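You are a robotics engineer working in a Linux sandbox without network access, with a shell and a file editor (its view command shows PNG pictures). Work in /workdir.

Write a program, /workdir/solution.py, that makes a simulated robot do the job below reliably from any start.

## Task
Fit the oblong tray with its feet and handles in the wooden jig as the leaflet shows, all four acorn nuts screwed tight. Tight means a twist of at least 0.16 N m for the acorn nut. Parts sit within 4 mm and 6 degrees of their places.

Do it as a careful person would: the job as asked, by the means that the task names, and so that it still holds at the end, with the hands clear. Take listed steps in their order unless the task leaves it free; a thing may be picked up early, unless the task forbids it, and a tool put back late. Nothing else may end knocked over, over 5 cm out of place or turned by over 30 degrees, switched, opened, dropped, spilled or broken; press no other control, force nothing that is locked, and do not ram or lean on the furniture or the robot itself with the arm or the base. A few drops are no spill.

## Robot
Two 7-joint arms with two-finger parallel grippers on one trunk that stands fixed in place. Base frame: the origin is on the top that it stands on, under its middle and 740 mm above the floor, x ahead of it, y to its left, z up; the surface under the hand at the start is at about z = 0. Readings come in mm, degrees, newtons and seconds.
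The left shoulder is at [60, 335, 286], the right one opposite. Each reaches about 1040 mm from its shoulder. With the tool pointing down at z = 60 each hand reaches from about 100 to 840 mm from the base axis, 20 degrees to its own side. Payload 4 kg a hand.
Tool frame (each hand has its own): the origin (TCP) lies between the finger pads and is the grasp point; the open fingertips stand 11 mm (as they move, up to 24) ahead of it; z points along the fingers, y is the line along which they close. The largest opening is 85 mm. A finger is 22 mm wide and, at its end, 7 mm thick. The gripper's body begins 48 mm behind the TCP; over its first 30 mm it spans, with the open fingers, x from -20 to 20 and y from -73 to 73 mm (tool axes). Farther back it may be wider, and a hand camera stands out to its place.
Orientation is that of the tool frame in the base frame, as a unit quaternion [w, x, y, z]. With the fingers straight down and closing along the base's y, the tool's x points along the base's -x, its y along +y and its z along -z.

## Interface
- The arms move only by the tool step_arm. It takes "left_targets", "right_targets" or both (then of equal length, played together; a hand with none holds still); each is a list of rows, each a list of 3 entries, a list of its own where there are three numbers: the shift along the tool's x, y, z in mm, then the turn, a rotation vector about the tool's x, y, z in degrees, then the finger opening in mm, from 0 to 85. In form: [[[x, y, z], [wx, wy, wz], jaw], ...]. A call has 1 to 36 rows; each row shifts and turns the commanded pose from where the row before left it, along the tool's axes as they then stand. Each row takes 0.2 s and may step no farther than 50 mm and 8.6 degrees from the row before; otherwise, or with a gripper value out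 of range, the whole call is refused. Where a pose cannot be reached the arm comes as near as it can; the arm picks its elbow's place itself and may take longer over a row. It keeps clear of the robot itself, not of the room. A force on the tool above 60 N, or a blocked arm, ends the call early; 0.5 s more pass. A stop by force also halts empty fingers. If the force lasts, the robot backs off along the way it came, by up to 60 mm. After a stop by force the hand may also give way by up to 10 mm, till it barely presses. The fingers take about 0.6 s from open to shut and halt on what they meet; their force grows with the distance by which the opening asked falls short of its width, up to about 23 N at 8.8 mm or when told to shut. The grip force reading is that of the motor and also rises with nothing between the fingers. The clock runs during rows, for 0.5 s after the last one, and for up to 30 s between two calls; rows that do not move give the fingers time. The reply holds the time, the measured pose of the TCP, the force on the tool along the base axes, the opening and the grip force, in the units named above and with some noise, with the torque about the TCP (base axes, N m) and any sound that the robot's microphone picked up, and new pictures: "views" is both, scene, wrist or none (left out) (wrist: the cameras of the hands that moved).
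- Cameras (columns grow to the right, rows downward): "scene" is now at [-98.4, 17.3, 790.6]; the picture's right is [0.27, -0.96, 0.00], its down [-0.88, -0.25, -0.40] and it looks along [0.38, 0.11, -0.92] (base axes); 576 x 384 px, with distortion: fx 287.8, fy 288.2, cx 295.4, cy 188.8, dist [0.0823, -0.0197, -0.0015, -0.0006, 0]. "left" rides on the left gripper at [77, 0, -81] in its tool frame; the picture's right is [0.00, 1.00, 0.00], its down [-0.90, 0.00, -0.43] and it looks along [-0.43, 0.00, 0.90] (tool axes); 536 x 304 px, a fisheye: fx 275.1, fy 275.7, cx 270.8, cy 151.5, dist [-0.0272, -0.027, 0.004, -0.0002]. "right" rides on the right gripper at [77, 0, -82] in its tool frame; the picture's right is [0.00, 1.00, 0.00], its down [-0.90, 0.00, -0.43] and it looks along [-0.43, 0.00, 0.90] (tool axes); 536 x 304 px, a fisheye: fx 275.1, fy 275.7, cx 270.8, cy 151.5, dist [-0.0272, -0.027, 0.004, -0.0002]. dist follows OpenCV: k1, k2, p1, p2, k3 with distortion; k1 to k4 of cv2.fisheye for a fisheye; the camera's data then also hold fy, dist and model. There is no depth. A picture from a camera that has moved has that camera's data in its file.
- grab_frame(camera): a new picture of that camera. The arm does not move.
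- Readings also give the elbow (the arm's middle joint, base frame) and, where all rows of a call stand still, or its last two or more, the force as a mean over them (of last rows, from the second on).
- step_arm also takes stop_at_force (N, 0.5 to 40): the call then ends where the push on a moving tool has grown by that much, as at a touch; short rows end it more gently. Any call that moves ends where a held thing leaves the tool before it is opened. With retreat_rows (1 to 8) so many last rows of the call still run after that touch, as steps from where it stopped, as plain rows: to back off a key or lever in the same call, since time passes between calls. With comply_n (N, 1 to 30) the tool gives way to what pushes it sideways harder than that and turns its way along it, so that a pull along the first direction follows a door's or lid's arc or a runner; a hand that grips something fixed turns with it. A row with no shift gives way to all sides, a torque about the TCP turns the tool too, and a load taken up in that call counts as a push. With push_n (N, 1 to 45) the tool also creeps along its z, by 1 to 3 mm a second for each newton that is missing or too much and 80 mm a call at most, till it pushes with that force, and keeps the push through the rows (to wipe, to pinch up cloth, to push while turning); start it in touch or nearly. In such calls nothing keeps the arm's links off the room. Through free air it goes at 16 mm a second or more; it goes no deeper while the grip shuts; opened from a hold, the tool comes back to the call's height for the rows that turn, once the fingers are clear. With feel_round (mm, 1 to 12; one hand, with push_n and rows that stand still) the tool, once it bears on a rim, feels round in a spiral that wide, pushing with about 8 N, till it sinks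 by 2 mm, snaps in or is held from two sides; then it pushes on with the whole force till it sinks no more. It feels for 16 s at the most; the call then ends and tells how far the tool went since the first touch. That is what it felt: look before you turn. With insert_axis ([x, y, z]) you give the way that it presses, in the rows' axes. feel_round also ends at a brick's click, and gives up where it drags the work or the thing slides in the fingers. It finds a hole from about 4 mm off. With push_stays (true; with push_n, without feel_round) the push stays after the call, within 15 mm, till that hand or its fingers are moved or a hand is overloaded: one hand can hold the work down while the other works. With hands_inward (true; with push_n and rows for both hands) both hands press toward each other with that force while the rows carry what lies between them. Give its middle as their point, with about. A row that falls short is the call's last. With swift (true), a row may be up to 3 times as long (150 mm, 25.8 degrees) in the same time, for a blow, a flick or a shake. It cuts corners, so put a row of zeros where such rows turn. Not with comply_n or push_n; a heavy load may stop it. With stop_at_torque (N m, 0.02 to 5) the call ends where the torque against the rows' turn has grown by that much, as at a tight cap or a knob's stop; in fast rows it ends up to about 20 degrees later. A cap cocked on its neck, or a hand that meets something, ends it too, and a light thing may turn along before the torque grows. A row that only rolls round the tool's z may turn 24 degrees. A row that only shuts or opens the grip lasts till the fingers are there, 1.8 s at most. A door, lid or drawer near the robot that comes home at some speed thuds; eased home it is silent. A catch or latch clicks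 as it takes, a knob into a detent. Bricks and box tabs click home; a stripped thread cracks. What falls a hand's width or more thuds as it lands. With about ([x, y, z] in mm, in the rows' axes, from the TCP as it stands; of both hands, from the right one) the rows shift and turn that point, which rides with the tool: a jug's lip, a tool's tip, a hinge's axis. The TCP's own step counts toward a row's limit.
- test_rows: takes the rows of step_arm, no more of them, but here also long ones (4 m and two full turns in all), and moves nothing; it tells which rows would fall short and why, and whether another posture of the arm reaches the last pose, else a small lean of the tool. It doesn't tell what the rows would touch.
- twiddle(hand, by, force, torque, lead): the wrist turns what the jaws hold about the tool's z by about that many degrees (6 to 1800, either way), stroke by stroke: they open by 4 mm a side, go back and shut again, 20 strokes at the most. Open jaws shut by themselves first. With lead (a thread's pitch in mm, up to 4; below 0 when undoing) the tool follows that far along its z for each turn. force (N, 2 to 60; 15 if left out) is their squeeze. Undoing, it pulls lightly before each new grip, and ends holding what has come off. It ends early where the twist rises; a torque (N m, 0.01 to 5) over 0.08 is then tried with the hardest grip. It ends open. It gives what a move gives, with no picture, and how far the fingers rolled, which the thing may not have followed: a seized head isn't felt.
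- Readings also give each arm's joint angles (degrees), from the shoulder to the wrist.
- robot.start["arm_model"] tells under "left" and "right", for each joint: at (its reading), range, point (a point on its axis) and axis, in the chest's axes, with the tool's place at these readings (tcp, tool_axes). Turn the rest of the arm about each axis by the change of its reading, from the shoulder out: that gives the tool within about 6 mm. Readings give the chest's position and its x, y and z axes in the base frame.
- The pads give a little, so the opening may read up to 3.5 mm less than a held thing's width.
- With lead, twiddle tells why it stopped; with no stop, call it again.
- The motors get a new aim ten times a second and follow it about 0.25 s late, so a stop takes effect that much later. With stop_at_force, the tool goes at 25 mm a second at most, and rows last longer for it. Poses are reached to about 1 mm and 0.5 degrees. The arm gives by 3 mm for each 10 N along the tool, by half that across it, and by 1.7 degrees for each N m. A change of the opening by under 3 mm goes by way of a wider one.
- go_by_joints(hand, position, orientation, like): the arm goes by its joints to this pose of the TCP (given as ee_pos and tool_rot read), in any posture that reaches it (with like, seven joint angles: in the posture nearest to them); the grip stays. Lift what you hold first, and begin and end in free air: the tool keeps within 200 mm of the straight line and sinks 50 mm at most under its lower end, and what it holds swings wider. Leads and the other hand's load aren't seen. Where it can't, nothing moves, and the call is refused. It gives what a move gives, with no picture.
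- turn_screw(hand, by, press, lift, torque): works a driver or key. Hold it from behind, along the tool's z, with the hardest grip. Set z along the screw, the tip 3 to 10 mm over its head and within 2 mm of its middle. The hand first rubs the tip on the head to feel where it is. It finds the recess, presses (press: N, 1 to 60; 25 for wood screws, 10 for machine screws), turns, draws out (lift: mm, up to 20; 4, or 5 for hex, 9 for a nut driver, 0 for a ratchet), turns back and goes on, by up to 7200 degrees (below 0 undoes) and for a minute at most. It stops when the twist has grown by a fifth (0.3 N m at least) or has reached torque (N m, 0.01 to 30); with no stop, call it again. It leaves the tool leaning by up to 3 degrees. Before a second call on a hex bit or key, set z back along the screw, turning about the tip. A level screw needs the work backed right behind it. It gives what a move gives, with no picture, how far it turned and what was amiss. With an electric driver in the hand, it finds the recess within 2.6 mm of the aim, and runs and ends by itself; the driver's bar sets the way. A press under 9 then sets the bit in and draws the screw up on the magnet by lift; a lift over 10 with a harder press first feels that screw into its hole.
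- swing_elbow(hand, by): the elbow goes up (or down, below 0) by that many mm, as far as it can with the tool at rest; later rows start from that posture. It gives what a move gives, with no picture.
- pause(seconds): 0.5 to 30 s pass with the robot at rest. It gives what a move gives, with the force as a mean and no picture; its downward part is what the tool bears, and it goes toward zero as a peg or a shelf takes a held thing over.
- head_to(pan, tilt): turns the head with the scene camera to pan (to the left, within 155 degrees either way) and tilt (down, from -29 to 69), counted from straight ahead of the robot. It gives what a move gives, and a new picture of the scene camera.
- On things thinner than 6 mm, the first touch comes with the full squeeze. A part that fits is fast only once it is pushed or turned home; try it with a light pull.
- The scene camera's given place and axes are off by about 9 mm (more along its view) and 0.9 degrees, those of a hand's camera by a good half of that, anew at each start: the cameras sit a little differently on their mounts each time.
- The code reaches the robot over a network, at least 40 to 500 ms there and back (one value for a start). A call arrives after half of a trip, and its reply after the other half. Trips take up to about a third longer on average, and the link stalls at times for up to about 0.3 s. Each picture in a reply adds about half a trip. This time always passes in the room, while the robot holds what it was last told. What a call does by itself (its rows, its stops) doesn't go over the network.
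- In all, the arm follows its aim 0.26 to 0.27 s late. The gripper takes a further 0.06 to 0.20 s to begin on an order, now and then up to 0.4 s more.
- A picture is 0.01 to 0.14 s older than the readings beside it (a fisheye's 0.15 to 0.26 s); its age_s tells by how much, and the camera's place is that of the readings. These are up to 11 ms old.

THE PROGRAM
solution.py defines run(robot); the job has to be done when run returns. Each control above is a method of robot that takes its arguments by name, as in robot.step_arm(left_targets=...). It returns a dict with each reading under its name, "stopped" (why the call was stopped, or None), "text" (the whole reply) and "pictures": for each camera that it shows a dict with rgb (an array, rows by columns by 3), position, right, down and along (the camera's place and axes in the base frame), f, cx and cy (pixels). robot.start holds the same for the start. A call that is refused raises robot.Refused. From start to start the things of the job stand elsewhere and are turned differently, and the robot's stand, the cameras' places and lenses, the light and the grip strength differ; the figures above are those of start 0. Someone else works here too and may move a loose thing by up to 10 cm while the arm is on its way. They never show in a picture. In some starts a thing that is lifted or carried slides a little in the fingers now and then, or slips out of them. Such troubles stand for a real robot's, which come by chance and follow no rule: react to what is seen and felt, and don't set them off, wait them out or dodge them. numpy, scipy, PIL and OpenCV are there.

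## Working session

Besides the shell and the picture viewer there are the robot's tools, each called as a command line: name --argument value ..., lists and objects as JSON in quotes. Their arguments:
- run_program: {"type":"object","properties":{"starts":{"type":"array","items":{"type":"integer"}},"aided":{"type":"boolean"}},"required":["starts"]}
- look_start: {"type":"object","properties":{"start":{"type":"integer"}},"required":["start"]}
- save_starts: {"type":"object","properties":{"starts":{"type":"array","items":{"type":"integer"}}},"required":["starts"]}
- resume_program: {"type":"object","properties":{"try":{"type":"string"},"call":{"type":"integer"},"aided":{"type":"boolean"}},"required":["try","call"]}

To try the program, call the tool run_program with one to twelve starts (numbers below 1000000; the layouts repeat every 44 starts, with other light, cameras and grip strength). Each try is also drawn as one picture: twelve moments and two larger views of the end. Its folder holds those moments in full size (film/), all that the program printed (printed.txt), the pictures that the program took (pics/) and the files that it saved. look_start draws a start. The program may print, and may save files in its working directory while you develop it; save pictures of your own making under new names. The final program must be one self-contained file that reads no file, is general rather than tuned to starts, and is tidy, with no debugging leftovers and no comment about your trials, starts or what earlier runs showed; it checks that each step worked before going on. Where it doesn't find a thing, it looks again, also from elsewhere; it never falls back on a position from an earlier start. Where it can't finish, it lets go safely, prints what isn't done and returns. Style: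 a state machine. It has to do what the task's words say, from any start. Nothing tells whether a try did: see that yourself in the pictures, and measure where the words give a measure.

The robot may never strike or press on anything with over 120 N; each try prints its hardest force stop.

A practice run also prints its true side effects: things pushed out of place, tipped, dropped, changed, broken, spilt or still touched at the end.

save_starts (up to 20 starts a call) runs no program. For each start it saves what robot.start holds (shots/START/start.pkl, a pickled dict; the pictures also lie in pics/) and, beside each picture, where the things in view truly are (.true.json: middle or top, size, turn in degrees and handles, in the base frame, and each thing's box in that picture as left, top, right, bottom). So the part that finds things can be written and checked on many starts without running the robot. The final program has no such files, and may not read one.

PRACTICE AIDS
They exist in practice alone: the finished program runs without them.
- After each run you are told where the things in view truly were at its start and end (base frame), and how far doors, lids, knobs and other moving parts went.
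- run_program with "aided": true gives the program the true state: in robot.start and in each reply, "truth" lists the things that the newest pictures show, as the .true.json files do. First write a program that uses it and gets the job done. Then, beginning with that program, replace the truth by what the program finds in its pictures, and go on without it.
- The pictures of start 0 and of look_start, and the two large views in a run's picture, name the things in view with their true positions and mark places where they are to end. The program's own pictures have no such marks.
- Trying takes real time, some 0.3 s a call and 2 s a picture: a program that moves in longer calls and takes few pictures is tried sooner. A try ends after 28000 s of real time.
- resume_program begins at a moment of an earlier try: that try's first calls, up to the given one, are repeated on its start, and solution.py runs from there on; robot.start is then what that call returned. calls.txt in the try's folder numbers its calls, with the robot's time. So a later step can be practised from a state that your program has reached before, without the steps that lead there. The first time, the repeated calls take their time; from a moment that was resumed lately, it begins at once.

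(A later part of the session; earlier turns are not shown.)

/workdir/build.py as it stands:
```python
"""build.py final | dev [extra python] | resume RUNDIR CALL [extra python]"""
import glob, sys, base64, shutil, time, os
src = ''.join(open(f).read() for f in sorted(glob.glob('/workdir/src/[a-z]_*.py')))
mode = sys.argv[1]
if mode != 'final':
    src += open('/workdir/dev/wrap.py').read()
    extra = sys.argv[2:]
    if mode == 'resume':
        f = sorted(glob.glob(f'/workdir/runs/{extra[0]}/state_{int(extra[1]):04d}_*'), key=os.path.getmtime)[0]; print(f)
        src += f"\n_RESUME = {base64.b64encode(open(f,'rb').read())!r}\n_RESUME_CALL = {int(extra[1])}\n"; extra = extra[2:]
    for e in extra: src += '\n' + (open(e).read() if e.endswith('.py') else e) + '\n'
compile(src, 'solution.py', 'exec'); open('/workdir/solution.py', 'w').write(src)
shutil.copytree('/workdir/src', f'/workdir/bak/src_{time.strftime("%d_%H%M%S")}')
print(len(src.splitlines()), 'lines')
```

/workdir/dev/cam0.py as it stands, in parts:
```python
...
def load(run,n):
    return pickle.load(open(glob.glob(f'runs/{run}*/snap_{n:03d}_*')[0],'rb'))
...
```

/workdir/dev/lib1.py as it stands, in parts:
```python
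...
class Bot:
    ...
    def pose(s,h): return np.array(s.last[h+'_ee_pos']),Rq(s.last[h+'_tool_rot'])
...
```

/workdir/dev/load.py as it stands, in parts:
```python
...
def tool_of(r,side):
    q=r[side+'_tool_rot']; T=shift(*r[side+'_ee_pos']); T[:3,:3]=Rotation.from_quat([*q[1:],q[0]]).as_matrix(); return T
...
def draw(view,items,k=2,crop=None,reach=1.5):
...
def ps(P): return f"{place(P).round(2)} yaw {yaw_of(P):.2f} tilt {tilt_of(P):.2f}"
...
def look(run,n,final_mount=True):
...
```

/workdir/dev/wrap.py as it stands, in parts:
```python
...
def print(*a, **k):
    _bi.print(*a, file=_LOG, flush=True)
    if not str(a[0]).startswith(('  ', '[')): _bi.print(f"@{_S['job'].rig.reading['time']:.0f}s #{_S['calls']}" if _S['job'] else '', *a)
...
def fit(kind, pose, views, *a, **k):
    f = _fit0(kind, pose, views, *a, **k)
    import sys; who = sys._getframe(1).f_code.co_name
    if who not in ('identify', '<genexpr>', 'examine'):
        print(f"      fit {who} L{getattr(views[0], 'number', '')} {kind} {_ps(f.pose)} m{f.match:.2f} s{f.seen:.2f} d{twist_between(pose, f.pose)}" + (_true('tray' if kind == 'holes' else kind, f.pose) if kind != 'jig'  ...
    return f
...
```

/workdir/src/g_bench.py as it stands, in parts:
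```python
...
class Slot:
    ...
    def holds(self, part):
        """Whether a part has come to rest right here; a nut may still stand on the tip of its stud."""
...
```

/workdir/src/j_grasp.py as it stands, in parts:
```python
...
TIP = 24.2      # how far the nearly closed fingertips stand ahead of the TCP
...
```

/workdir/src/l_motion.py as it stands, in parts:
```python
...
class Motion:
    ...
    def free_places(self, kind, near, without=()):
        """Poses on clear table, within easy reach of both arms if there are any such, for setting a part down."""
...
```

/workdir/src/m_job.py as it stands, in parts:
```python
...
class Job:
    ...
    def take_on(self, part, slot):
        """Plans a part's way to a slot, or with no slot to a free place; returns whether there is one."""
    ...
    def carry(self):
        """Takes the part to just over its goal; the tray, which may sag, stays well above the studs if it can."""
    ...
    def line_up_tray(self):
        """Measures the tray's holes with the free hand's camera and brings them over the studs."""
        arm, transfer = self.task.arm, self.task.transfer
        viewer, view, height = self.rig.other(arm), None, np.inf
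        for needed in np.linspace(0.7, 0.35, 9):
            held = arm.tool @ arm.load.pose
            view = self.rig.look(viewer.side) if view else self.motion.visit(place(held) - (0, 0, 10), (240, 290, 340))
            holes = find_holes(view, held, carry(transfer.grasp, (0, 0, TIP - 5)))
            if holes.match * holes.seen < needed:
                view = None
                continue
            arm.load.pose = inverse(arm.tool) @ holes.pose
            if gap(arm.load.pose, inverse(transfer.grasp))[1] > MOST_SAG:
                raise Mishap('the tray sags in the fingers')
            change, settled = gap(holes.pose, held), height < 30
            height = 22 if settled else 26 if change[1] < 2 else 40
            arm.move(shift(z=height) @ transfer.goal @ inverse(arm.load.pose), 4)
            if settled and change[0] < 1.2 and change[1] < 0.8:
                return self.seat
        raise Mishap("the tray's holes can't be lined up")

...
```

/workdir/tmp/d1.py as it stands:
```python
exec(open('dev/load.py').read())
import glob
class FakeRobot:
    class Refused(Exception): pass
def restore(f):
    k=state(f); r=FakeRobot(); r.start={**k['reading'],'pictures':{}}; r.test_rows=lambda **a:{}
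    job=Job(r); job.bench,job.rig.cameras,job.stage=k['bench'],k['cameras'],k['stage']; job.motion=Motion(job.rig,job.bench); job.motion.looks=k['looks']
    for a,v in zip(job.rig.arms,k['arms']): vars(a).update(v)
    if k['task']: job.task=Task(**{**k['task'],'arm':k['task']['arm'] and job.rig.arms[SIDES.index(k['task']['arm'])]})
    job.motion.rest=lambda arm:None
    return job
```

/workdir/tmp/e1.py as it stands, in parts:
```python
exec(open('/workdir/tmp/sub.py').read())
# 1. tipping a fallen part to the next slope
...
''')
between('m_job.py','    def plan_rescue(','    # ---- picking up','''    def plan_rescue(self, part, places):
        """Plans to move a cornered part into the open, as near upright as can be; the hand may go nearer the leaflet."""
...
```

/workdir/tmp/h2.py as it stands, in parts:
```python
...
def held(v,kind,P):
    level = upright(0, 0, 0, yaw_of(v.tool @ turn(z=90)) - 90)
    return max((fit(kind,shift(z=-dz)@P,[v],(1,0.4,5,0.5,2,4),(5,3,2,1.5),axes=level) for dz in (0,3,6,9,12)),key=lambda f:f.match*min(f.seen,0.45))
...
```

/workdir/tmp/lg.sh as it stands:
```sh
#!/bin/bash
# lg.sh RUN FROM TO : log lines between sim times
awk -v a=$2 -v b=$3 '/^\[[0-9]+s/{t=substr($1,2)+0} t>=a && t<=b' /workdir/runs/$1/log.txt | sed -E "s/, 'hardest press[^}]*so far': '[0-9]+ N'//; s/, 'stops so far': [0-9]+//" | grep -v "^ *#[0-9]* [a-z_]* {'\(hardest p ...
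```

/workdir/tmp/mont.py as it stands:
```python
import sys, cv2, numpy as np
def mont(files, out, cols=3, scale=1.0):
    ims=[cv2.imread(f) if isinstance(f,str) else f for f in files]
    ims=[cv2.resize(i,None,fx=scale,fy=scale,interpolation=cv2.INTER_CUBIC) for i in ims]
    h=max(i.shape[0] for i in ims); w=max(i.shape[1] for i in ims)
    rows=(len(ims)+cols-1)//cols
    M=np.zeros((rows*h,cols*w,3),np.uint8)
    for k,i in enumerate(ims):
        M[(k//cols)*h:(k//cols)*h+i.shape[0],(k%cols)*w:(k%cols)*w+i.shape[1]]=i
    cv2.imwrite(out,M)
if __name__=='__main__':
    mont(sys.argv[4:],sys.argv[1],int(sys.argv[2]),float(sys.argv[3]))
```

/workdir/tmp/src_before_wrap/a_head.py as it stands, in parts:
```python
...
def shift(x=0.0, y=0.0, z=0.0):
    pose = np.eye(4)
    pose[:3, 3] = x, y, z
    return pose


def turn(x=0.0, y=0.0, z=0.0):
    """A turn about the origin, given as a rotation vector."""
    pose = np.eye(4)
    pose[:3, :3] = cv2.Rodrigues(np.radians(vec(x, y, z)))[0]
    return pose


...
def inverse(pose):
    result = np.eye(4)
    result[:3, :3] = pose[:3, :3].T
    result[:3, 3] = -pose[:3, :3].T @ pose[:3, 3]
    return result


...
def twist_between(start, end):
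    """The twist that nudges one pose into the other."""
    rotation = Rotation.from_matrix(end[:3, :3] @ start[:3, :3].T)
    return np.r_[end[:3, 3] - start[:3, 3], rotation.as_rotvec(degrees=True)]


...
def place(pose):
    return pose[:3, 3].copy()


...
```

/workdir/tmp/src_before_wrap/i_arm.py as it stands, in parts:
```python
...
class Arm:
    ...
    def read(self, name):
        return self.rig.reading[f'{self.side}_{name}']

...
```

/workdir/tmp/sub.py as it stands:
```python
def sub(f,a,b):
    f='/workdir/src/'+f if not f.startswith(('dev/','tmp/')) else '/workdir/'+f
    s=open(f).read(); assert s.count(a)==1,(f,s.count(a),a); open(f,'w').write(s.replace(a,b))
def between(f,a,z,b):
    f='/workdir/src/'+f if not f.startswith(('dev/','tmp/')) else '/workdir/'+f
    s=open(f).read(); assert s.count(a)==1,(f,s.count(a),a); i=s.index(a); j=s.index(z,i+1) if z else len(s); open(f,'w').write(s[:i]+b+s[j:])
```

```bash
cd /workdir; python3 - <<'E'
exec(open('/workdir/tmp/sub.py').read())
sub('m_job.py','place(held) - (0, 0, 10)','place(held) - (0, 0, 15)')
sub('dev/wrap.py',"if who not in ('identify', '<genexpr>', 'examine'):","if who not in ('identify', '<genexpr>', 'examine'):")
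E
awk '/^\[[0-9]+s/{t=$1" "$2} /plan |HARNESS|^[a-z]/{print t,$0}' runs/034_start62/log.txt | cut -c1-200 | sed -n 1,60p; cat > dev/x_stop_tray.py <<'E'
def _STOP(job, name): return name == 'inspect' and job.bench.slots[4].filled
E
python3 build.py resume 034_start56 903 dev/x_stop_tray.py
```

```text
[143s #93       plan foot (421.7 28.3 0.0 y2.7 t0.0) q0.73 -> foot 1: right cost 1.5 skew 0.9 goal (278.9 251.7 11.0 y0.0 t0.0)
[187s #121       plan foot (426.4 -103.7 0.0 y19.5 t0.0) q0.89 -> foot 2: right cost 0.3 skew 0.0 goal (382.9 251.7 11.0 y90.0 t0.0)
[232s #149       plan foot (269.7 -284.4 0.0 y58.9 t0.0) q1.01 -> foot 3: left cost 0.4 skew 0.2 goal (278.9 47.7 11.0 y0.0 t0.0)
[275s #177       plan foot (483.0 -267.6 0.0 y-0.4 t0.0) q0.64 -> foot 4: left cost 0.4 skew 0.2 goal (382.9 47.7 11.0 y-90.0 t0.0)
[289s #189 HARNESS drop foot at (433.6 -90.1 70.2 y-52.2 t0.3) row 9/15 width 0.2
[289s #189 the foot has slipped out of the fingers
[320s #211       plan foot (434.3 -89.3 0.0 y49.5 t0.0) q1.00 -> foot 4: right cost 0.2 skew 0.0 goal (382.9 47.7 11.0 y90.0 t0.0)
[364s #242       plan nut (206.5 146.3 0.0 y-0.4 t0.0) q1.09 -> None: right cost 0.3 skew 0.2 goal (368.0 -104.0 0.0 y0.0 t0.0)
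[422s #278       plan tray (359.3 433.9 0.0 y178.7 t0.0) q1.00 -> tray: left cost 3.0 skew 0.0 goal (330.9 149.7 43.0 y90.0 t0.0)
[485s #314       plan handle (211.7 -75.4 0.0 y17.6 t0.0) q0.72 -> handle 1: left cost 0.3 skew 0.1 goal (330.9 251.7 46.0 y90.0 t0.0)
[520s #342       plan handle (416.2 -177.1 0.0 y124.2 t0.0) q0.65 -> handle 2: left cost 0.1 skew 0.0 goal (330.9 47.7 46.0 y90.0 t0.0)
[564s #371       plan nut (368.4 -102.7 0.0 y-0.3 t0.0) q1.00 -> nut 1: left cost 1.0 skew 0.2 goal (278.9 251.7 56.0 y-30.0 t0.0)
[726s #417       plan nut (205.0 -229.9 0.0 y4.6 t0.0) q1.08 -> nut 2: left cost 0.6 skew 0.2 goal (382.9 251.7 56.0 y30.0 t0.0)
[748s #432 HARNESS drop nut at (383.8 248.9 114.3 y30.0 t0.1) row 17/18 width 0.0
[748s #432 the nut has slipped out of the fingers
[809s #463 HARNESS rescue nut (400.4 180.6 65.2 y-74.8 t119.0) w23.5 cost 3.3 z [ 0.1  0.3 -0.9] goal (329.7 -115.0 18.6 y-119.8 t119.0)
[866s #497       plan nut (330.2 -115.3 19.2 y-119.5 t119.0) q1.00 -> None: left RESCUE w24 cost 0.3 skew 0.3 goal (329.8 -115.0 18.6 y-119.5 t119.0)
[916s #531       plan nut (331.9 -115.1 17.6 y-110.2 t117.7) q1.00 -> None: right RESCUE w24 cost 0.8 skew 0.3 goal (426.5 -115.6 18.3 y-110.2 t117.7)
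[971s #566       plan nut (427.5 -114.5 18.3 y-100.5 t122.4) q1.00 -> None: right RESCUE w24 cost 1.0 skew 0.3 goal (458.5 -210.9 19.3 y-100.5 t122.4)
[1044s #605       plan nut (457.4 -211.7 19.2 y-119.8 t119.0) q1.00 -> None: right RESCUE w24 cost 0.6 skew 0.3 goal (457.7 -211.0 18.6 y-119.8 t119.0)
[1090s #638       plan nut (456.8 -210.1 17.6 y-88.9 t116.9) q1.00 -> None: right RESCUE w24 cost 0.8 skew 0.3 goal (435.1 -116.6 18.1 y-43.9 t116.9)
[1144s #675       plan nut (435.9 -117.2 19.2 y-76.6 t119.0) q1.00 -> None: right RESCUE w24 cost 0.4 skew 0.3 goal (434.9 -116.3 18.6 y-76.6 t119.0)
[1194s #711       plan nut (435.6 -114.7 19.2 y-77.2 t119.0) q1.00 -> None: left RESCUE w24 cost 0.4 skew 0.3 goal (434.8 -116.4 18.6 y-77.2 t119.0)
[1255s #747       plan nut (434.5 -115.7 19.2 y-78.3 t119.0) q1.00 -> None: right RESCUE w24 cost 0.4 skew 0.3 goal (434.6 -116.4 18.6 y-78.3 t119.0)
[1302s #781       plan nut (433.7 -118.1 19.2 y-80.5 t119.0) q1.00 -> None: left RESCUE w24 cost 1.1 skew 0.3 goal (328.6 -114.3 18.6 y-125.5 t119.0)
[1363s #817       plan nut (329.7 -113.8 19.2 y-126.5 t119.0) q1.00 -> None: left RESCUE w24 cost 0.5 skew 0.3 goal (328.5 -114.2 18.6 y-126.5 t119.0)
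[1417s #852       plan nut (327.1 -113.6 19.2 y-131.3 t119.0) q1.00 -> None: left RESCUE w24 cost 0.5 skew 0.3 goal (327.6 -113.5 18.6 y-131.3 t119.0)
[1468s #887       plan nut (342.6 -273.6 0.0 y-1.8 t0.0) q0.99 -> nut 2: right cost 1.0 skew 0.2 goal (382.9 251.7 56.0 y-180.0 t0.0)
[1628s #931       plan nut (48.3 -164.8 0.0 y-0.2 t0.0) q0.62 -> nut 3: left cost 0.7 skew 0.2 goal (278.9 47.7 56.0 y30.0 t0.0)
[1783s #977 no hand can pick up a nut
[1783s #977 no hand can pick up a nut
[1783s #977 no hand can pick up a nut
[1783s #977 no hand can pick up a nut
[1783s #977 no hand can pick up a nut
[1783s #977 no hand can pick up a nut
[1783s #977 not done: nut 4
/workdir/runs/034_start56/state_0903_grasp.pkl
2567 lines
```

resume_program --try "034_start56" --call 903 --aided true

```text
start 56: the program ran to its end; ended at 1756 s after 113 calls; force stops 0; side effects: none; picture: runs/035_start56/film.png
truly, at the start (base frame, mm): tray foot middle [174.0, -372.0, 24.0], turned 114.0 degrees; tray foot middle [429.0, 72.0, 24.0], turned 45.0 degrees; tray foot middle [321.0, -411.0, 24.0], turned -25.0 degrees; tray foot middle [182.0, -260.0, 24.0], turned 159.0 degrees; oblong tray middle [327.0, 312.0, 12.0], turned 93.0 degrees; tray handle middle [472.0, -68.0, 25.0], turned -130.0 degrees; tray handle middle [274.0, -302.0, 25.0], turned -57.0 degrees; acorn nut middle [50.0, -212.0, 15.0], turned 123.0 degrees; acorn nut middle [76.0, -105.0, 15.0], turned -78.0 degrees; acorn nut middle [331.0, -174.0, 15.0], turned 132.0 degrees; acorn nut middle [391.0, -324.0, 15.0], turned -30.0 degrees; leaflet middle [654.0, -51.0, 133.0], turned -91.0 degrees
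truly, at the end (base frame, mm): tray foot middle [382.0, -102.0, 35.0], turned 180.0 degrees; tray foot middle [278.0, -102.0, 35.0], turned -90.0 degrees; oblong tray middle [329.0, 1.0, 55.0], turned 90.0 degrees; tray handle middle [559.0, -359.0, 25.0], turned 90.0 degrees; tray handle middle [274.0, -302.0, 25.0], turned -57.0 degrees; acorn nut middle [50.0, -212.0, 15.0], turned 123.0 degrees; acorn nut middle [76.0, -105.0, 15.0], turned -78.0 degrees; acorn nut middle [465.0, -231.0, 15.0], turned 86.0 degrees; acorn nut middle [391.0, -324.0, 15.0], turned -30.0 degrees
@1572s #914 the tray's far side has stayed on the table
@1644s #951 the tray has slipped out of the fingers
@1756s #1016 not done: handle 1, handle 2, nut 1, nut 2, nut 3, nut 4
@1756s #1016 END 1756s calls 1016 looks 19 cpu 7 mishaps 2
```

```bash
cd /workdir; ls runs | tail -3; bash tmp/lg.sh 035_start56 0 9999 220
```

```text
034_start64
034_start65
035_start56
[1552s #903 cpu2] grasp
      fit relocate L0 tray (322.2 311.1 0.0 y93.0 t0.0) m0.79 s0.47 d[-5.  -0.6  0.   0.   0.  -0.1] err[-4.8 -0.9 -0.4 y0.0 T0 z0]
      relocate L0 tray was err[0.2 -0.3 -0.4 y0.1 T0 z0] -> (327.2 311.7 0.0 y93.1 t0.0) err[0.2 -0.3 -0.4 y0.1 T0 z0]
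      lowered: off goal [ -2.6 310.7 -32.    0.1   0.4   3.1] F[-0.1, -0.1, -0.6] w2.9 touch
the tray's far side has stayed on the table
[1572s #914 cpu2] recover
[1576s #916 cpu2] choose
[1576s #916 cpu2] take_stock
[1576s #916 cpu2] study
      fit search L1 tray (320.8 310.9 0.0 y92.5 t0.0) m0.94 s0.87 d[ 0.8 -1.1  0.   0.   0.  -2.5] err[-0.2 -0.1 -0.4 y-0.5 T0 z0]
      fit search L2 tray (320.9 310.4 0.0 y93.1 t0.0) m0.93 s0.76 d[ 0.9  6.4  0.   0.   0.  -1.9] err[-0.1 -0.6 -0.4 y0.1 T0 z0]
      fit examine_tray L1 tray (320.9 310.6 0.0 y92.9 t0.0) m0.91 s0.82 d[ 0.1 -0.2  0.   0.   0.   0.1] err[-0.1 -0.4 -0.4 y-0.1 T0 z0]
      examine_tray L[1, 2] -> tray (320.9 310.6 0.0 y92.9 t0.0) q0.92 err[-0.1 -0.4 -0.4 y-0.1 T0 z0]
      spot L1 
      spot L2 
[1593s #925 cpu3] take_stock
      stock nut (391.5 -322.2 0.0 y0.2 t0.0) q0.77 sure
      stock handle (273.4 -301.0 0.0 y123.0 t0.0) q0.68 sure
      stock nut (76.9 -104.4 0.0 y-2.3 t0.0) q0.70 sure
      stock nut (50.4 -212.7 0.0 y4.5 t0.0) q0.87 sure
      stock handle (558.3 -358.6 0.0 y89.8 t0.0) q1.00 sure
      stock nut (464.1 -230.3 0.0 y2.2 t0.0) q1.00 sure
      stock tray (320.9 310.6 0.0 y92.9 t0.0) q1.00 sure
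[1593s #925 cpu3] choose
[1593s #925 cpu3] inspect
      fit shows L3 foot (277.4 102.4 11.0 y90.0 t0.0) m0.82 s1.00 d[-0.1  0.1  0.   0.   0.  -0. ] err[-0.6 0.4 -0.5 y-0.0 T0 z11]
      fit shows L3 foot (380.7 102.2 11.0 y89.3 t0.0) m0.75 s1.00 d[-0.8 -0.1  0.   0.   0.  -0.7] err[-1.3 0.2 -0.5 y-0.7 T0 z11]
      fit shows L3 foot (277.5 -101.4 11.0 y89.5 t0.0) m0.74 s1.00 d[ 0.1  0.3  0.   0.   0.  -0.5] err[-0.5 0.6 -0.5 y-0.5 T0 z11]
      fit shows L3 foot (381.4 -101.8 11.0 y90.0 t0.0) m0.00 s0.00 d[0. 0. 0. 0. 0. 0.] err[-0.6 0.2 -0.5 y-0.0 T0 z11]
      fit shows L4 foot (381.7 -101.3 11.0 y89.5 t0.0) m0.79 s1.00 d[ 0.3  0.4  0.   0.   0.  -0.4] err[-0.3 0.7 -0.5 y-0.5 T0 z11]
      spot L3 
[1613s #935 cpu3] choose
      plan tray (320.9 310.6 0.0 y92.9 t0.0) q1.00 -> tray: left cost 2.8 skew 0.0 goal (329.4 0.3 43.0 y90.0 t0.0)
[1613s #936 cpu4] approach
      fit relocate L5 tray (320.0 315.0 0.0 y94.1 t0.0) m0.82 s0.53 d[-0.9  4.3  0.   0.   0.   1.2] err[-1.0 4.0 -0.4 y1.1 T0 z0]
      relocate L5 tray was err[-0.1 -0.4 -0.4 y-0.1 T0 z0] -> (320.9 310.6 0.0 y92.9 t0.0) err[-0.1 -0.4 -0.4 y-0.1 T0 z0]
[1628s #941 cpu4] grasp
      fit relocate L6 tray (319.8 314.2 0.0 y93.9 t0.0) m0.90 s0.45 d[-1.1  3.6  0.   0.   0.   1. ] err[-1.2 3.2 -0.4 y0.9 T0 z0]
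      relocate L6 tray was err[-0.1 -0.4 -0.4 y-0.1 T0 z0] -> (320.9 310.6 0.0 y92.9 t0.0) err[-0.1 -0.4 -0.4 y-0.1 T0 z0]
[1641s #949 cpu4] carry
      #951 step_arm {'STOP': 'stopped in row 8 (left hand): the held thing left the tool; the commanded pose is now the measured one'}
the tray has slipped out of the fingers
[1644s #951 cpu4] recover
[1644s #951 cpu4] choose
[1644s #951 cpu4] take_stock
[1644s #951 cpu4] study
      fit search L7 tray (320.3 311.8 0.0 y91.0 t0.0) m0.59 s0.83 d[ 0.3 -8.2  0.   0.   0.  -4. ] err[2.3 0.8 -0.4 y-2.0 T0 z0]
      fit search L8 tray (317.5 311.1 0.0 y92.5 t0.0) m0.94 s0.76 d[-2.5 -8.9  0.   0.   0.   2.5] err[-0.5 0.1 -0.4 y-0.5 T0 z0]
      fit examine_tray L7 tray (317.5 311.2 0.0 y92.7 t0.0) m0.81 s0.80 d[-0. -0.  0.  0.  0. -0.] err[-0.5 0.2 -0.4 y-0.3 T0 z0]
      examine_tray L[7, 8] -> tray (317.5 311.2 0.0 y92.7 t0.0) q0.82 err[-0.5 0.2 -0.4 y-0.3 T0 z0]
      spot L7 
      spot L8 
[1658s #960 cpu5] take_stock
      stock nut (391.5 -322.2 0.0 y0.2 t0.0) q0.77 sure
      stock handle (273.4 -301.0 0.0 y123.0 t0.0) q0.68 sure
      stock nut (76.9 -104.4 0.0 y-2.3 t0.0) q0.70 sure
      stock nut (50.4 -212.7 0.0 y4.5 t0.0) q0.87 sure
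      stock handle (558.3 -358.6 0.0 y89.8 t0.0) q1.00 sure
      stock nut (464.1 -230.3 0.0 y2.2 t0.0) q1.00 sure
      stock tray (317.5 311.2 0.0 y92.7 t0.0) q1.00 sure
[1658s #960 cpu5] choose
[1658s #960 cpu5] inspect
      fit shows L9 foot (278.3 105.2 11.0 y90.3 t0.0) m0.81 s1.00 d[0.9 2.9 0.  0.  0.  0.4] err[0.3 3.2 -0.5 y0.3 T0 z11]
      fit shows L10 foot (278.1 104.0 11.0 y90.1 t0.0) m0.83 s0.94 d[0.7 1.7 0.  0.  0.  0.1] err[0.1 2.0 -0.5 y0.1 T0 z11]
      fit shows L9 foot (381.5 102.2 11.0 y90.0 t0.0) m0.00 s0.00 d[0. 0. 0. 0. 0. 0.] err[-0.5 0.2 -0.5 y-0.0 T0 z11]
      fit shows L11 foot (381.3 101.9 11.0 y89.7 t0.0) m0.94 s1.00 d[-0.1 -0.3  0.   0.   0.  -0.3] err[-0.7 -0.1 -0.5 y-0.3 T0 z11]
      fit shows L9 foot (277.0 -101.8 11.0 y90.0 t0.0) m0.77 s1.00 d[-0.4 -0.1  0.   0.   0.  -0. ] err[-1.0 0.2 -0.5 y-0.0 T0 z11]
      fit shows L9 foot (382.8 -101.5 11.0 y89.5 t0.0) m0.93 s1.00 d[ 1.4  0.2  0.   0.   0.  -0.5] err[0.8 0.5 -0.5 y-0.5 T0 z11]
      spot L9 
[1675s #973 cpu5] choose
      plan tray (317.5 311.2 0.0 y92.7 t0.0) q1.00 -> tray: left cost 4.2 skew 1.4 goal (329.4 0.3 43.0 y90.0 t0.0)
[1677s #975 cpu6] approach
      fit relocate L12 tray (314.0 309.8 0.0 y94.4 t0.0) m0.73 s0.61 d[-3.5 -1.4  0.   0.   0.   1.8] err[-4.0 -1.2 -0.4 y1.4 T0 z0]
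      relocate L12 tray was err[-0.5 0.2 -0.4 y-0.3 T0 z0] -> (317.5 311.2 0.0 y92.7 t0.0) err[-0.5 0.2 -0.4 y-0.3 T0 z0]
[1683s #979 cpu6] grasp
[1694s #984 cpu6] carry
[1700s #986 cpu6] line_up_tray
      fit find_holes L13 holes (329.0 -2.0 126.3 y91.1 t8.9) m0.92 s0.83 d[ 0.2  2.2  1.7  0.1 -0.1  0.2] err[-0.4 -1.7 -0.3 y0.1 T4 z119]
      fit find_holes L14 holes (330.2 2.0 83.5 y89.2 t5.2) m0.91 s0.78 d[-0.4  0.1  0.3 -0.   0.   0.1] err[-0.6 0.7 -1.0 y0.2 T5 z68]
      fit find_holes L15 holes (329.0 0.3 81.6 y89.9 t1.2) m0.76 s0.80 d[-0.2 -0.7  1.  -0.1  0.1  0.1] err[-0.2 0.4 -1.8 y-0.1 T0 z82]
      fit find_holes L16 holes (329.1 0.4 83.0 y89.4 t0.4) m0.95 s1.00 d[-2.  -1.   0.7  0.4 -0.8  0.1] err[0.0 0.5 -0.4 y-0.6 T0 z82]
      fit find_holes L17 holes (329.0 0.3 69.5 y89.9 t0.3) m0.89 s1.00 d[-0.9 -0.7  0.9  0.2 -0.7  0. ] err[0.1 0.3 0.1 y-0.1 T0 z68]
[1726s #1004 cpu7] seat
      lowered: off goal [-0.1  1.1  0.4 -0.1 -0.   0. ] F[0.8, 0.5, -2.9] w2.5 touch
[1735s #1006 cpu7] release
      fit shows L18 tray (328.0 0.0 43.0 y90.7 t0.0) m0.56 s0.58 d[-1.4 -0.2  0.   0.   0.   0.7] err[-1.0 -1.0 -0.4 y0.7 T0 z43]
[1740s #1010 cpu7] choose
[1740s #1010 cpu7] inspect
not done: handle 1, handle 2, nut 1, nut 2, nut 3, nut 4
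END 1756s calls 1016 looks 19 cpu 7 mishaps 2
```

```bash
cd /workdir; cat > tmp/d13.py <<'E'
exec(open('dev/load.py').read())
import sys
run=sys.argv[1]; ims=[]
for n in map(int,sys.argv[2].split(',')):
    v=look(run,n); side=[s for s in v.d['load']][0]; T=tool_of(v.d['last'],side); held=T@v.d['load'][side][1]
    t=[t for t in v.truth if 'oblong' in t['name']][0]; print('L',n,'held',ps(held),'truth',t['centre'],t['tilt'],t['yaw'],t['foot_top_z'],'dist',np.linalg.norm(place(v.lens.pose)-place(held)).round())
    grip=carry(inverse(v.d['load'][side][1]),(0,0,TIP-5)); best=None
    for sag in (0,6,13,21,30):
        st=held@shift(*grip)@turn(x=sag*np.sign(grip[1]))@shift(*-grip)
        f=fit('tray',st,[v],(6,6,6,4,4,3),(16,10,6,4,3,2,1.5),axes=st)
        h=fit('holes',f.pose,[v],(2,2,1.5,0.6,0.6,1),(4,3,2,1.5,1.5),axes=f.pose)
        print('  sag',sag,ps(f.pose),'m%.2f s%.2f snug %.2f'%(f.match,f.seen,f.snug),'| holes',ps(h.pose),'m%.2f s%.2f snug %.2f'%(h.match,h.seen,h.snug), twist_between(held,h.pose).round(1))
        if best is None or f.snug>best.snug: best=f
    ims.append(draw(v,[('tray',best.pose),('holes',best.pose)],2))
cv2.imwrite('tmp/m.png',np.vstack(ims))
E
python3 tmp/d13.py 035_start56 13,14
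```

```text
L 13 held [331.67  -0.72 118.76] yaw 90.16 tilt 0.12 truth [331.0, -1.0, 138.0] 4 91.0 [119.0, 157.0] dist 236.0
  sag 0 [328.9   -4.13 124.56] yaw 90.91 tilt 8.79 m0.68 s0.75 snug 0.52 | holes [329.06  -1.94 126.25] yaw 91.13 tilt 8.75 m0.92 s0.83 snug 0.69 [-2.6 -1.2  7.5  3.5  8.1  1.2]
  sag 6 [328.07  -2.53 121.69] yaw 90.84 tilt 9.60 m0.60 s0.75 snug 0.44 | holes [329.25  -1.75 124.32] yaw 90.95 tilt 9.32 m0.65 s0.82 snug 0.50 [-2.4 -1.   5.6  2.8  9.   1. ]
  sag 13 [329.5    1.89 114.41] yaw 89.61 tilt 4.76 m0.61 s0.76 snug 0.45 | holes [331.06   0.65 115.03] yaw 89.95 tilt 4.58 m0.39 s0.82 snug 0.33 [-0.6  1.4 -3.7  2.7  3.9 -0.1]
  sag 21 [328.41  14.92  85.62] yaw 88.87 tilt 24.76 m0.47 s0.78 snug 0.35 | holes [331.38  14.98  86.7 ] yaw 87.77 tilt 24.81 m0.24 s0.77 snug 0.19 [ -0.3  15.7 -32.1  -2.2 -24.6  -1.9]
  sag 30 [328.88  18.29  84.54] yaw 85.06 tilt 32.23 m0.48 s0.85 snug 0.30 | holes [327.95  16.93  84.78] yaw 84.80 tilt 32.19 m0.26 s0.74 snug 0.15 [ -3.7  17.7 -34.   -7.3 -31.3  -3.5]
L 14 held [328.74   0.89  84.03] yaw 90.00 tilt 0.32 truth [330.0, 2.0, 96.0] 5 89.0 [68.0, 124.0] dist 266.0
  sag 0 [330.67   1.85  83.22] yaw 89.07 tilt 5.26 m0.89 s0.80 snug 0.80 | holes [330.21   1.97  83.51] yaw 89.20 tilt 5.24 m0.94 s0.78 snug 0.68 [ 1.5  1.1 -0.5 -3.5 -4.2 -0.7]
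  sag 6 [330.67   2.08  82.93] yaw 89.00 tilt 5.53 m0.87 s0.80 snug 0.77 | holes [330.24   1.98  83.44] yaw 89.17 tilt 5.51 m0.94 s0.78 snug 0.70 [ 1.5  1.1 -0.6 -3.7 -4.5 -0.7]
  sag 13 [330.71   2.8   81.86] yaw 88.82 tilt 6.40 m0.89 s0.80 snug 0.76 | holes [330.57   2.15  82.87] yaw 89.16 tilt 6.35 m0.84 s0.78 snug 0.68 [ 1.8  1.3 -1.2 -4.  -5.2 -0.7]
  sag 21 [330.69   2.74  81.97] yaw 88.81 tilt 6.36 m0.88 s0.80 snug 0.74 | holes [330.54   2.16  82.91] yaw 89.14 tilt 6.31 m0.84 s0.78 snug 0.68 [ 1.8  1.3 -1.1 -4.  -5.2 -0.7]
  sag 30 [327.66   0.06  73.52] yaw 88.89 tilt 24.27 m0.69 s0.83 snug 0.52 | holes [328.1   -0.14  74.04] yaw 88.30 tilt 24.25 m0.50 s0.78 snug 0.39 [ -0.6  -1.  -10.   -3.3 -24.4  -1.1]
```

View /workdir/tmp/m.png

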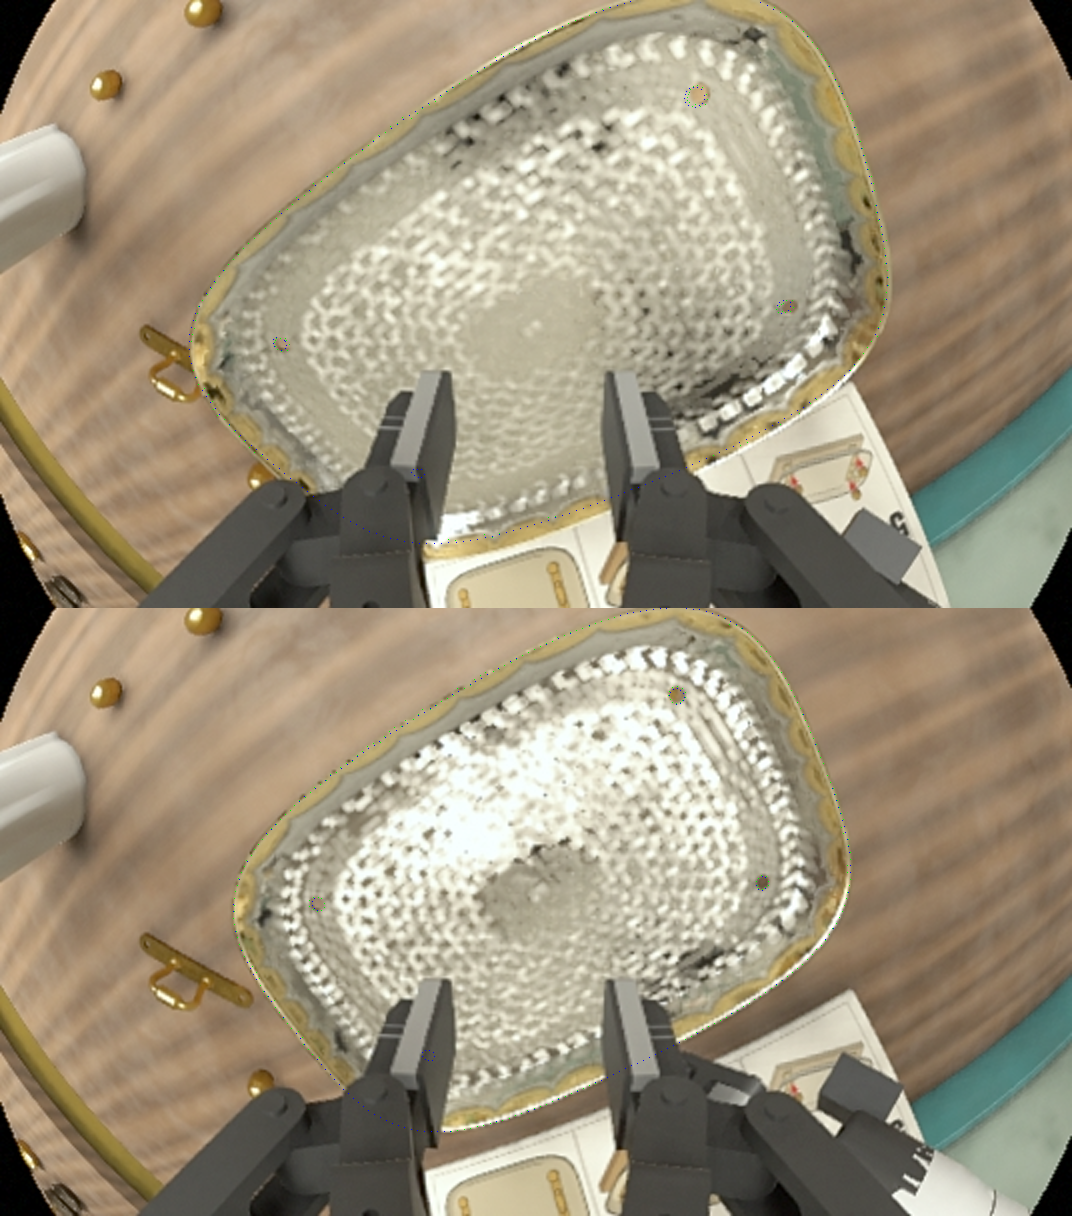

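```bash
cd /workdir; python3 - <<'E'
exec(open('/workdir/tmp/sub.py').read())
sub('m_job.py','(0, 0, 15), (240, 290, 340))','(0, 0, 15), (255, 295, 340))')
E
ls runs/034_start62/state_049* runs/034_start61/state_068*; cat > tmp/d14.py <<'E'
exec(open('tmp/d1.py').read())
job=restore('runs/034_start62/state_0497_choose.pkl')
part=[p for p in job.bench.loose if p.astray][0]; print(ps(part.pose))
t0=time.time(); r=job.take_on(part,None); t=job.task.transfer
print(r,time.time()-t0,t.side,t.cost,ps(t.goal),t.holds.width,(part.pose@t.grasp)[:3,2],(t.goal@t.grasp)[:3,2])
job=restore('runs/034_start61/state_0682_choose.pkl')
for p in job.bench.loose: print(p.kind,ps(p.pose),p.sure,p.tries)
print('leaflet',ps(job.bench.leaflet),'jig',ps(job.bench.jig))
part=[p for p in job.bench.loose if p.astray][0]
pl=job.motion.free_places(part.kind,part.centre,[part]); print(len(pl),[ps(p) for p in pl[::4]])
t0=time.time(); r=job.take_on(part,None); print(r,time.time()-t0)
E
python3 tmp/d14.py; awk '/^\[[0-9]+s/{t=$1" "$2} /plan |HARNESS|^[a-z]/{print t,$0}' runs/034_start61/log.txt | cut -c1-200 | sed -n 1,60p
```

```text
runs/034_start61/state_0682_choose.pkl
runs/034_start61/state_0686_approach.pkl
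runs/034_start62/state_0497_choose.pkl
runs/034_start62/state_0497_inspect.pkl
runs/034_start62/state_0497_take_stock.pkl
runs/034_start62/state_0498_approach.pkl
[ 330.22 -115.27   19.2 ] yaw -119.46 tilt 119.00
True 2.8195619583129883 left 0.39756806668342953 [ 322.03 -107.88   11.69] yaw 15.54 tilt 89.00 23.5 [ 0.14  0.24 -0.96] [ 0.69  0.19 -0.69]
tray [288.74 229.93   0.  ] yaw 11.99 tilt 0.00 True 0
handle [ 312.38 -577.3     0.  ] yaw 106.25 tilt 0.00 True 0
nut [ 229.23 -341.72    0.  ] yaw 5.48 tilt 0.00 True 0
nut [ 340.99 -296.6     0.  ] yaw -1.03 tilt 0.00 True 0
nut [ 319.56 -399.29    0.  ] yaw 5.33 tilt 0.00 True 0
nut [ 185.88 -534.08    0.  ] yaw -1.25 tilt 0.00 True 0
handle [ 461.2  -200.36   10.2 ] yaw 153.86 tilt 95.50 True 3
leaflet [587.48 -11.47   0.  ] yaw -86.22 tilt 0.00 jig [280.32 -49.38   0.  ] yaw 90.00 tilt 0.00
32 ['[ 432. -328.    0.] yaw 0.00 tilt 0.00', '[ 528. -328.    0.] yaw 90.00 tilt 0.00', '[ 464. -392.    0.] yaw 90.00 tilt 0.00', '[ 464. -392.    0.] yaw -90.00 tilt 0.00', '[528. 312.   0.] yaw 45.00 tilt 0.00', '[528. 312.   0.] yaw -90.00 tilt 0.00', '[ 624. -328.    0.] yaw -90.00 tilt 0.00', '[ 400. -456.    0.] yaw 0.00 tilt 0.00']
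False 0.2521481513977051
[336s #182       plan foot (291.5 -297.2 0.0 y11.0 t0.0) q0.78 -> foot 1: left cost 0.5 skew 0.2 goal (228.3 52.6 11.0 y-90.0 t0.0)
[413s #226       plan foot (152.0 -311.8 0.0 y21.9 t0.0) q0.75 -> foot 2: left cost 0.9 skew 0.6 goal (332.3 52.6 11.0 y-0.0 t0.0)
[456s #254       plan foot (204.5 -414.3 0.0 y-11.8 t0.0) q0.82 -> foot 3: left cost 0.7 skew 0.2 goal (228.3 -151.4 11.0 y-90.0 t0.0)
[463s #259 the fingers have met something beside the foot
[653s #350       plan foot (332.2 -491.7 0.0 y-5.2 t0.0) q0.86 -> foot 3: right cost 1.1 skew 0.6 goal (228.3 -151.4 11.0 y90.0 t0.0)
[677s #364 HARNESS drop foot at (342.2 -301.7 70.9 y38.8 t0.3) row 8/16 width 0.1
[677s #364 the foot has slipped out of the fingers
[716s #383       plan foot (342.5 -310.9 11.4 y-52.2 t90.0) q1.00 -> None: right cost 0.9 skew 0.0 goal (496.0 -328.0 0.0 y90.0 t0.0)
[789s #422       plan foot (495.6 -328.3 0.0 y-1.8 t0.0) q1.00 -> foot 3: right cost 0.9 skew 0.2 goal (228.3 -151.4 11.0 y90.0 t0.0)
[812s #435 HARNESS drop foot at (496.2 -328.5 69.8 y-0.2 t0.1) row 2/15 width 0.0
[812s #435 the foot has slipped out of the fingers
[841s #455       plan foot (512.5 -293.0 11.4 y58.9 t90.0) q1.00 -> None: right RESCUE w22 cost 1.0 skew 0.6 goal (501.6 -350.8 11.4 y103.9 t90.0)
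[909s #495       plan foot (501.7 -351.5 11.4 y102.6 t90.0) q1.00 -> None: right cost 2.1 skew 0.7 goal (496.0 -328.0 0.0 y90.0 t0.0)
[966s #530       plan foot (496.0 -327.8 0.0 y90.7 t0.0) q1.00 -> foot 3: right cost 0.8 skew 0.2 goal (228.3 -151.4 11.0 y90.0 t0.0)
[1008s #556       plan foot (204.3 -414.1 0.0 y74.1 t0.0) q1.00 -> foot 4: right cost 1.2 skew 0.6 goal (332.3 -151.4 11.0 y90.0 t0.0)
[1076s #595       plan handle (380.9 -181.4 0.0 y136.0 t0.0) q0.98 -> None: right cost 0.3 skew 0.1 goal (528.0 -328.0 0.0 y90.0 t0.0)
[1094s #608 the handle has slipped out of the fingers
[1119s #622 HARNESS rescue handle (418.5 -182.0 10.2 y154.1 t95.5) w50 cost 3.4 z [-0.1  0.  -1. ] goal (442.2 -381.4 10.2 y154.1 t95.5)
[1125s #627 the handle has slipped out of the fingers
[1179s #653 HARNESS rescue handle (440.0 -190.8 10.2 y153.6 t95.5) w50 cost 5.3 z [-0.1  0.  -1. ] goal (442.3 -381.3 10.2 y153.6 t95.5)
[1191s #659 the handle has slipped out of the fingers
[1227s #682       plan handle (461.2 -200.4 10.2 y153.9 t95.5) q1.00 -> None: NONE
[1227s #682       plan tray (288.7 229.9 0.0 y12.0 t0.0) q1.00 -> tray: left cost 3.7 skew 0.2 goal (280.3 -49.4 43.0 y-90.0 t0.0)
[1251s #697 the left arm finds no way to [384. -52. 103.]
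[1308s #736       plan handle (461.2 -200.4 10.2 y153.9 t95.5) q1.00 -> None: NONE
[1308s #736       plan tray (302.6 345.8 0.0 y-0.3 t0.0) q1.00 -> tray: left cost 3.2 skew 0.0 goal (280.3 -49.4 43.0 y-90.0 t0.0)
[1386s #773       plan handle (461.2 -200.4 10.2 y153.9 t95.5) q1.00 -> None: NONE
[1386s #773       plan handle (312.4 -577.3 0.0 y106.3 t0.0) q0.89 -> handle 1: right cost 0.5 skew 0.1 goal (280.3 52.6 46.0 y90.0 t0.0)
[1429s #799       plan handle (461.2 -200.4 10.2 y153.9 t95.5) q1.00 -> None: NONE
[1429s #799       plan handle (461.2 -200.4 10.2 y153.9 t95.5) q1.00 -> handle 2: NONE
[1429s #799       plan handle (461.2 -200.4 10.2 y153.9 t95.5) q1.00 -> None: NONE
[1429s #799 no hand can pick up a handle
[1451s #813       plan handle (461.1 -200.6 10.2 y153.9 t95.5) q1.00 -> None: NONE
[1451s #813       plan handle (461.1 -200.6 10.2 y153.9 t95.5) q1.00 -> handle 2: NONE
[1451s #813       plan handle (461.1 -200.6 10.2 y153.9 t95.5) q1.00 -> None: NONE
[1451s #813 no hand can pick up a handle
[1491s #830       plan handle (461.4 -199.6 10.2 y153.9 t95.5) q1.00 -> None: NONE
[1491s #830       plan handle (461.4 -199.6 10.2 y153.9 t95.5) q1.00 -> handle 2: NONE
[1491s #830       plan handle (461.4 -199.6 10.2 y153.9 t95.5) q1.00 -> None: NONE
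[1491s #830 no hand can pick up a handle
[1519s #847       plan handle (461.6 -201.1 10.2 y153.8 t95.5) q1.00 -> None: NONE
[1519s #847       plan handle (461.6 -201.1 10.2 y153.8 t95.5) q1.00 -> handle 2: NONE
[1519s #847       plan handle (461.6 -201.1 10.2 y153.8 t95.5) q1.00 -> None: NONE
[1519s #847 no hand can pick up a handle
[1546s #862       plan handle (461.0 -201.0 10.2 y154.0 t95.5) q1.00 -> None: NONE
[1546s #862       plan handle (461.0 -201.0 10.2 y154.0 t95.5) q1.00 -> handle 2: NONE
[1546s #862       plan handle (461.0 -201.0 10.2 y154.0 t95.5) q1.00 -> None: NONE
[1546s #862 no hand can pick up a handle
[1565s #875       plan handle (461.2 -199.7 10.2 y153.8 t95.5) q1.00 -> None: NONE
[1565s #875       plan handle (461.2 -199.7 10.2 y153.8 t95.5) q1.00 -> handle 2: NONE
[1565s #875       plan handle (461.2 -199.7 10.2 y153.8 t95.5) q1.00 -> None: NONE
[1565s #875 no hand can pick up a handle
[1588s #887 not done: handle 2, nut 1, nut 2, nut 3, nut 4
```

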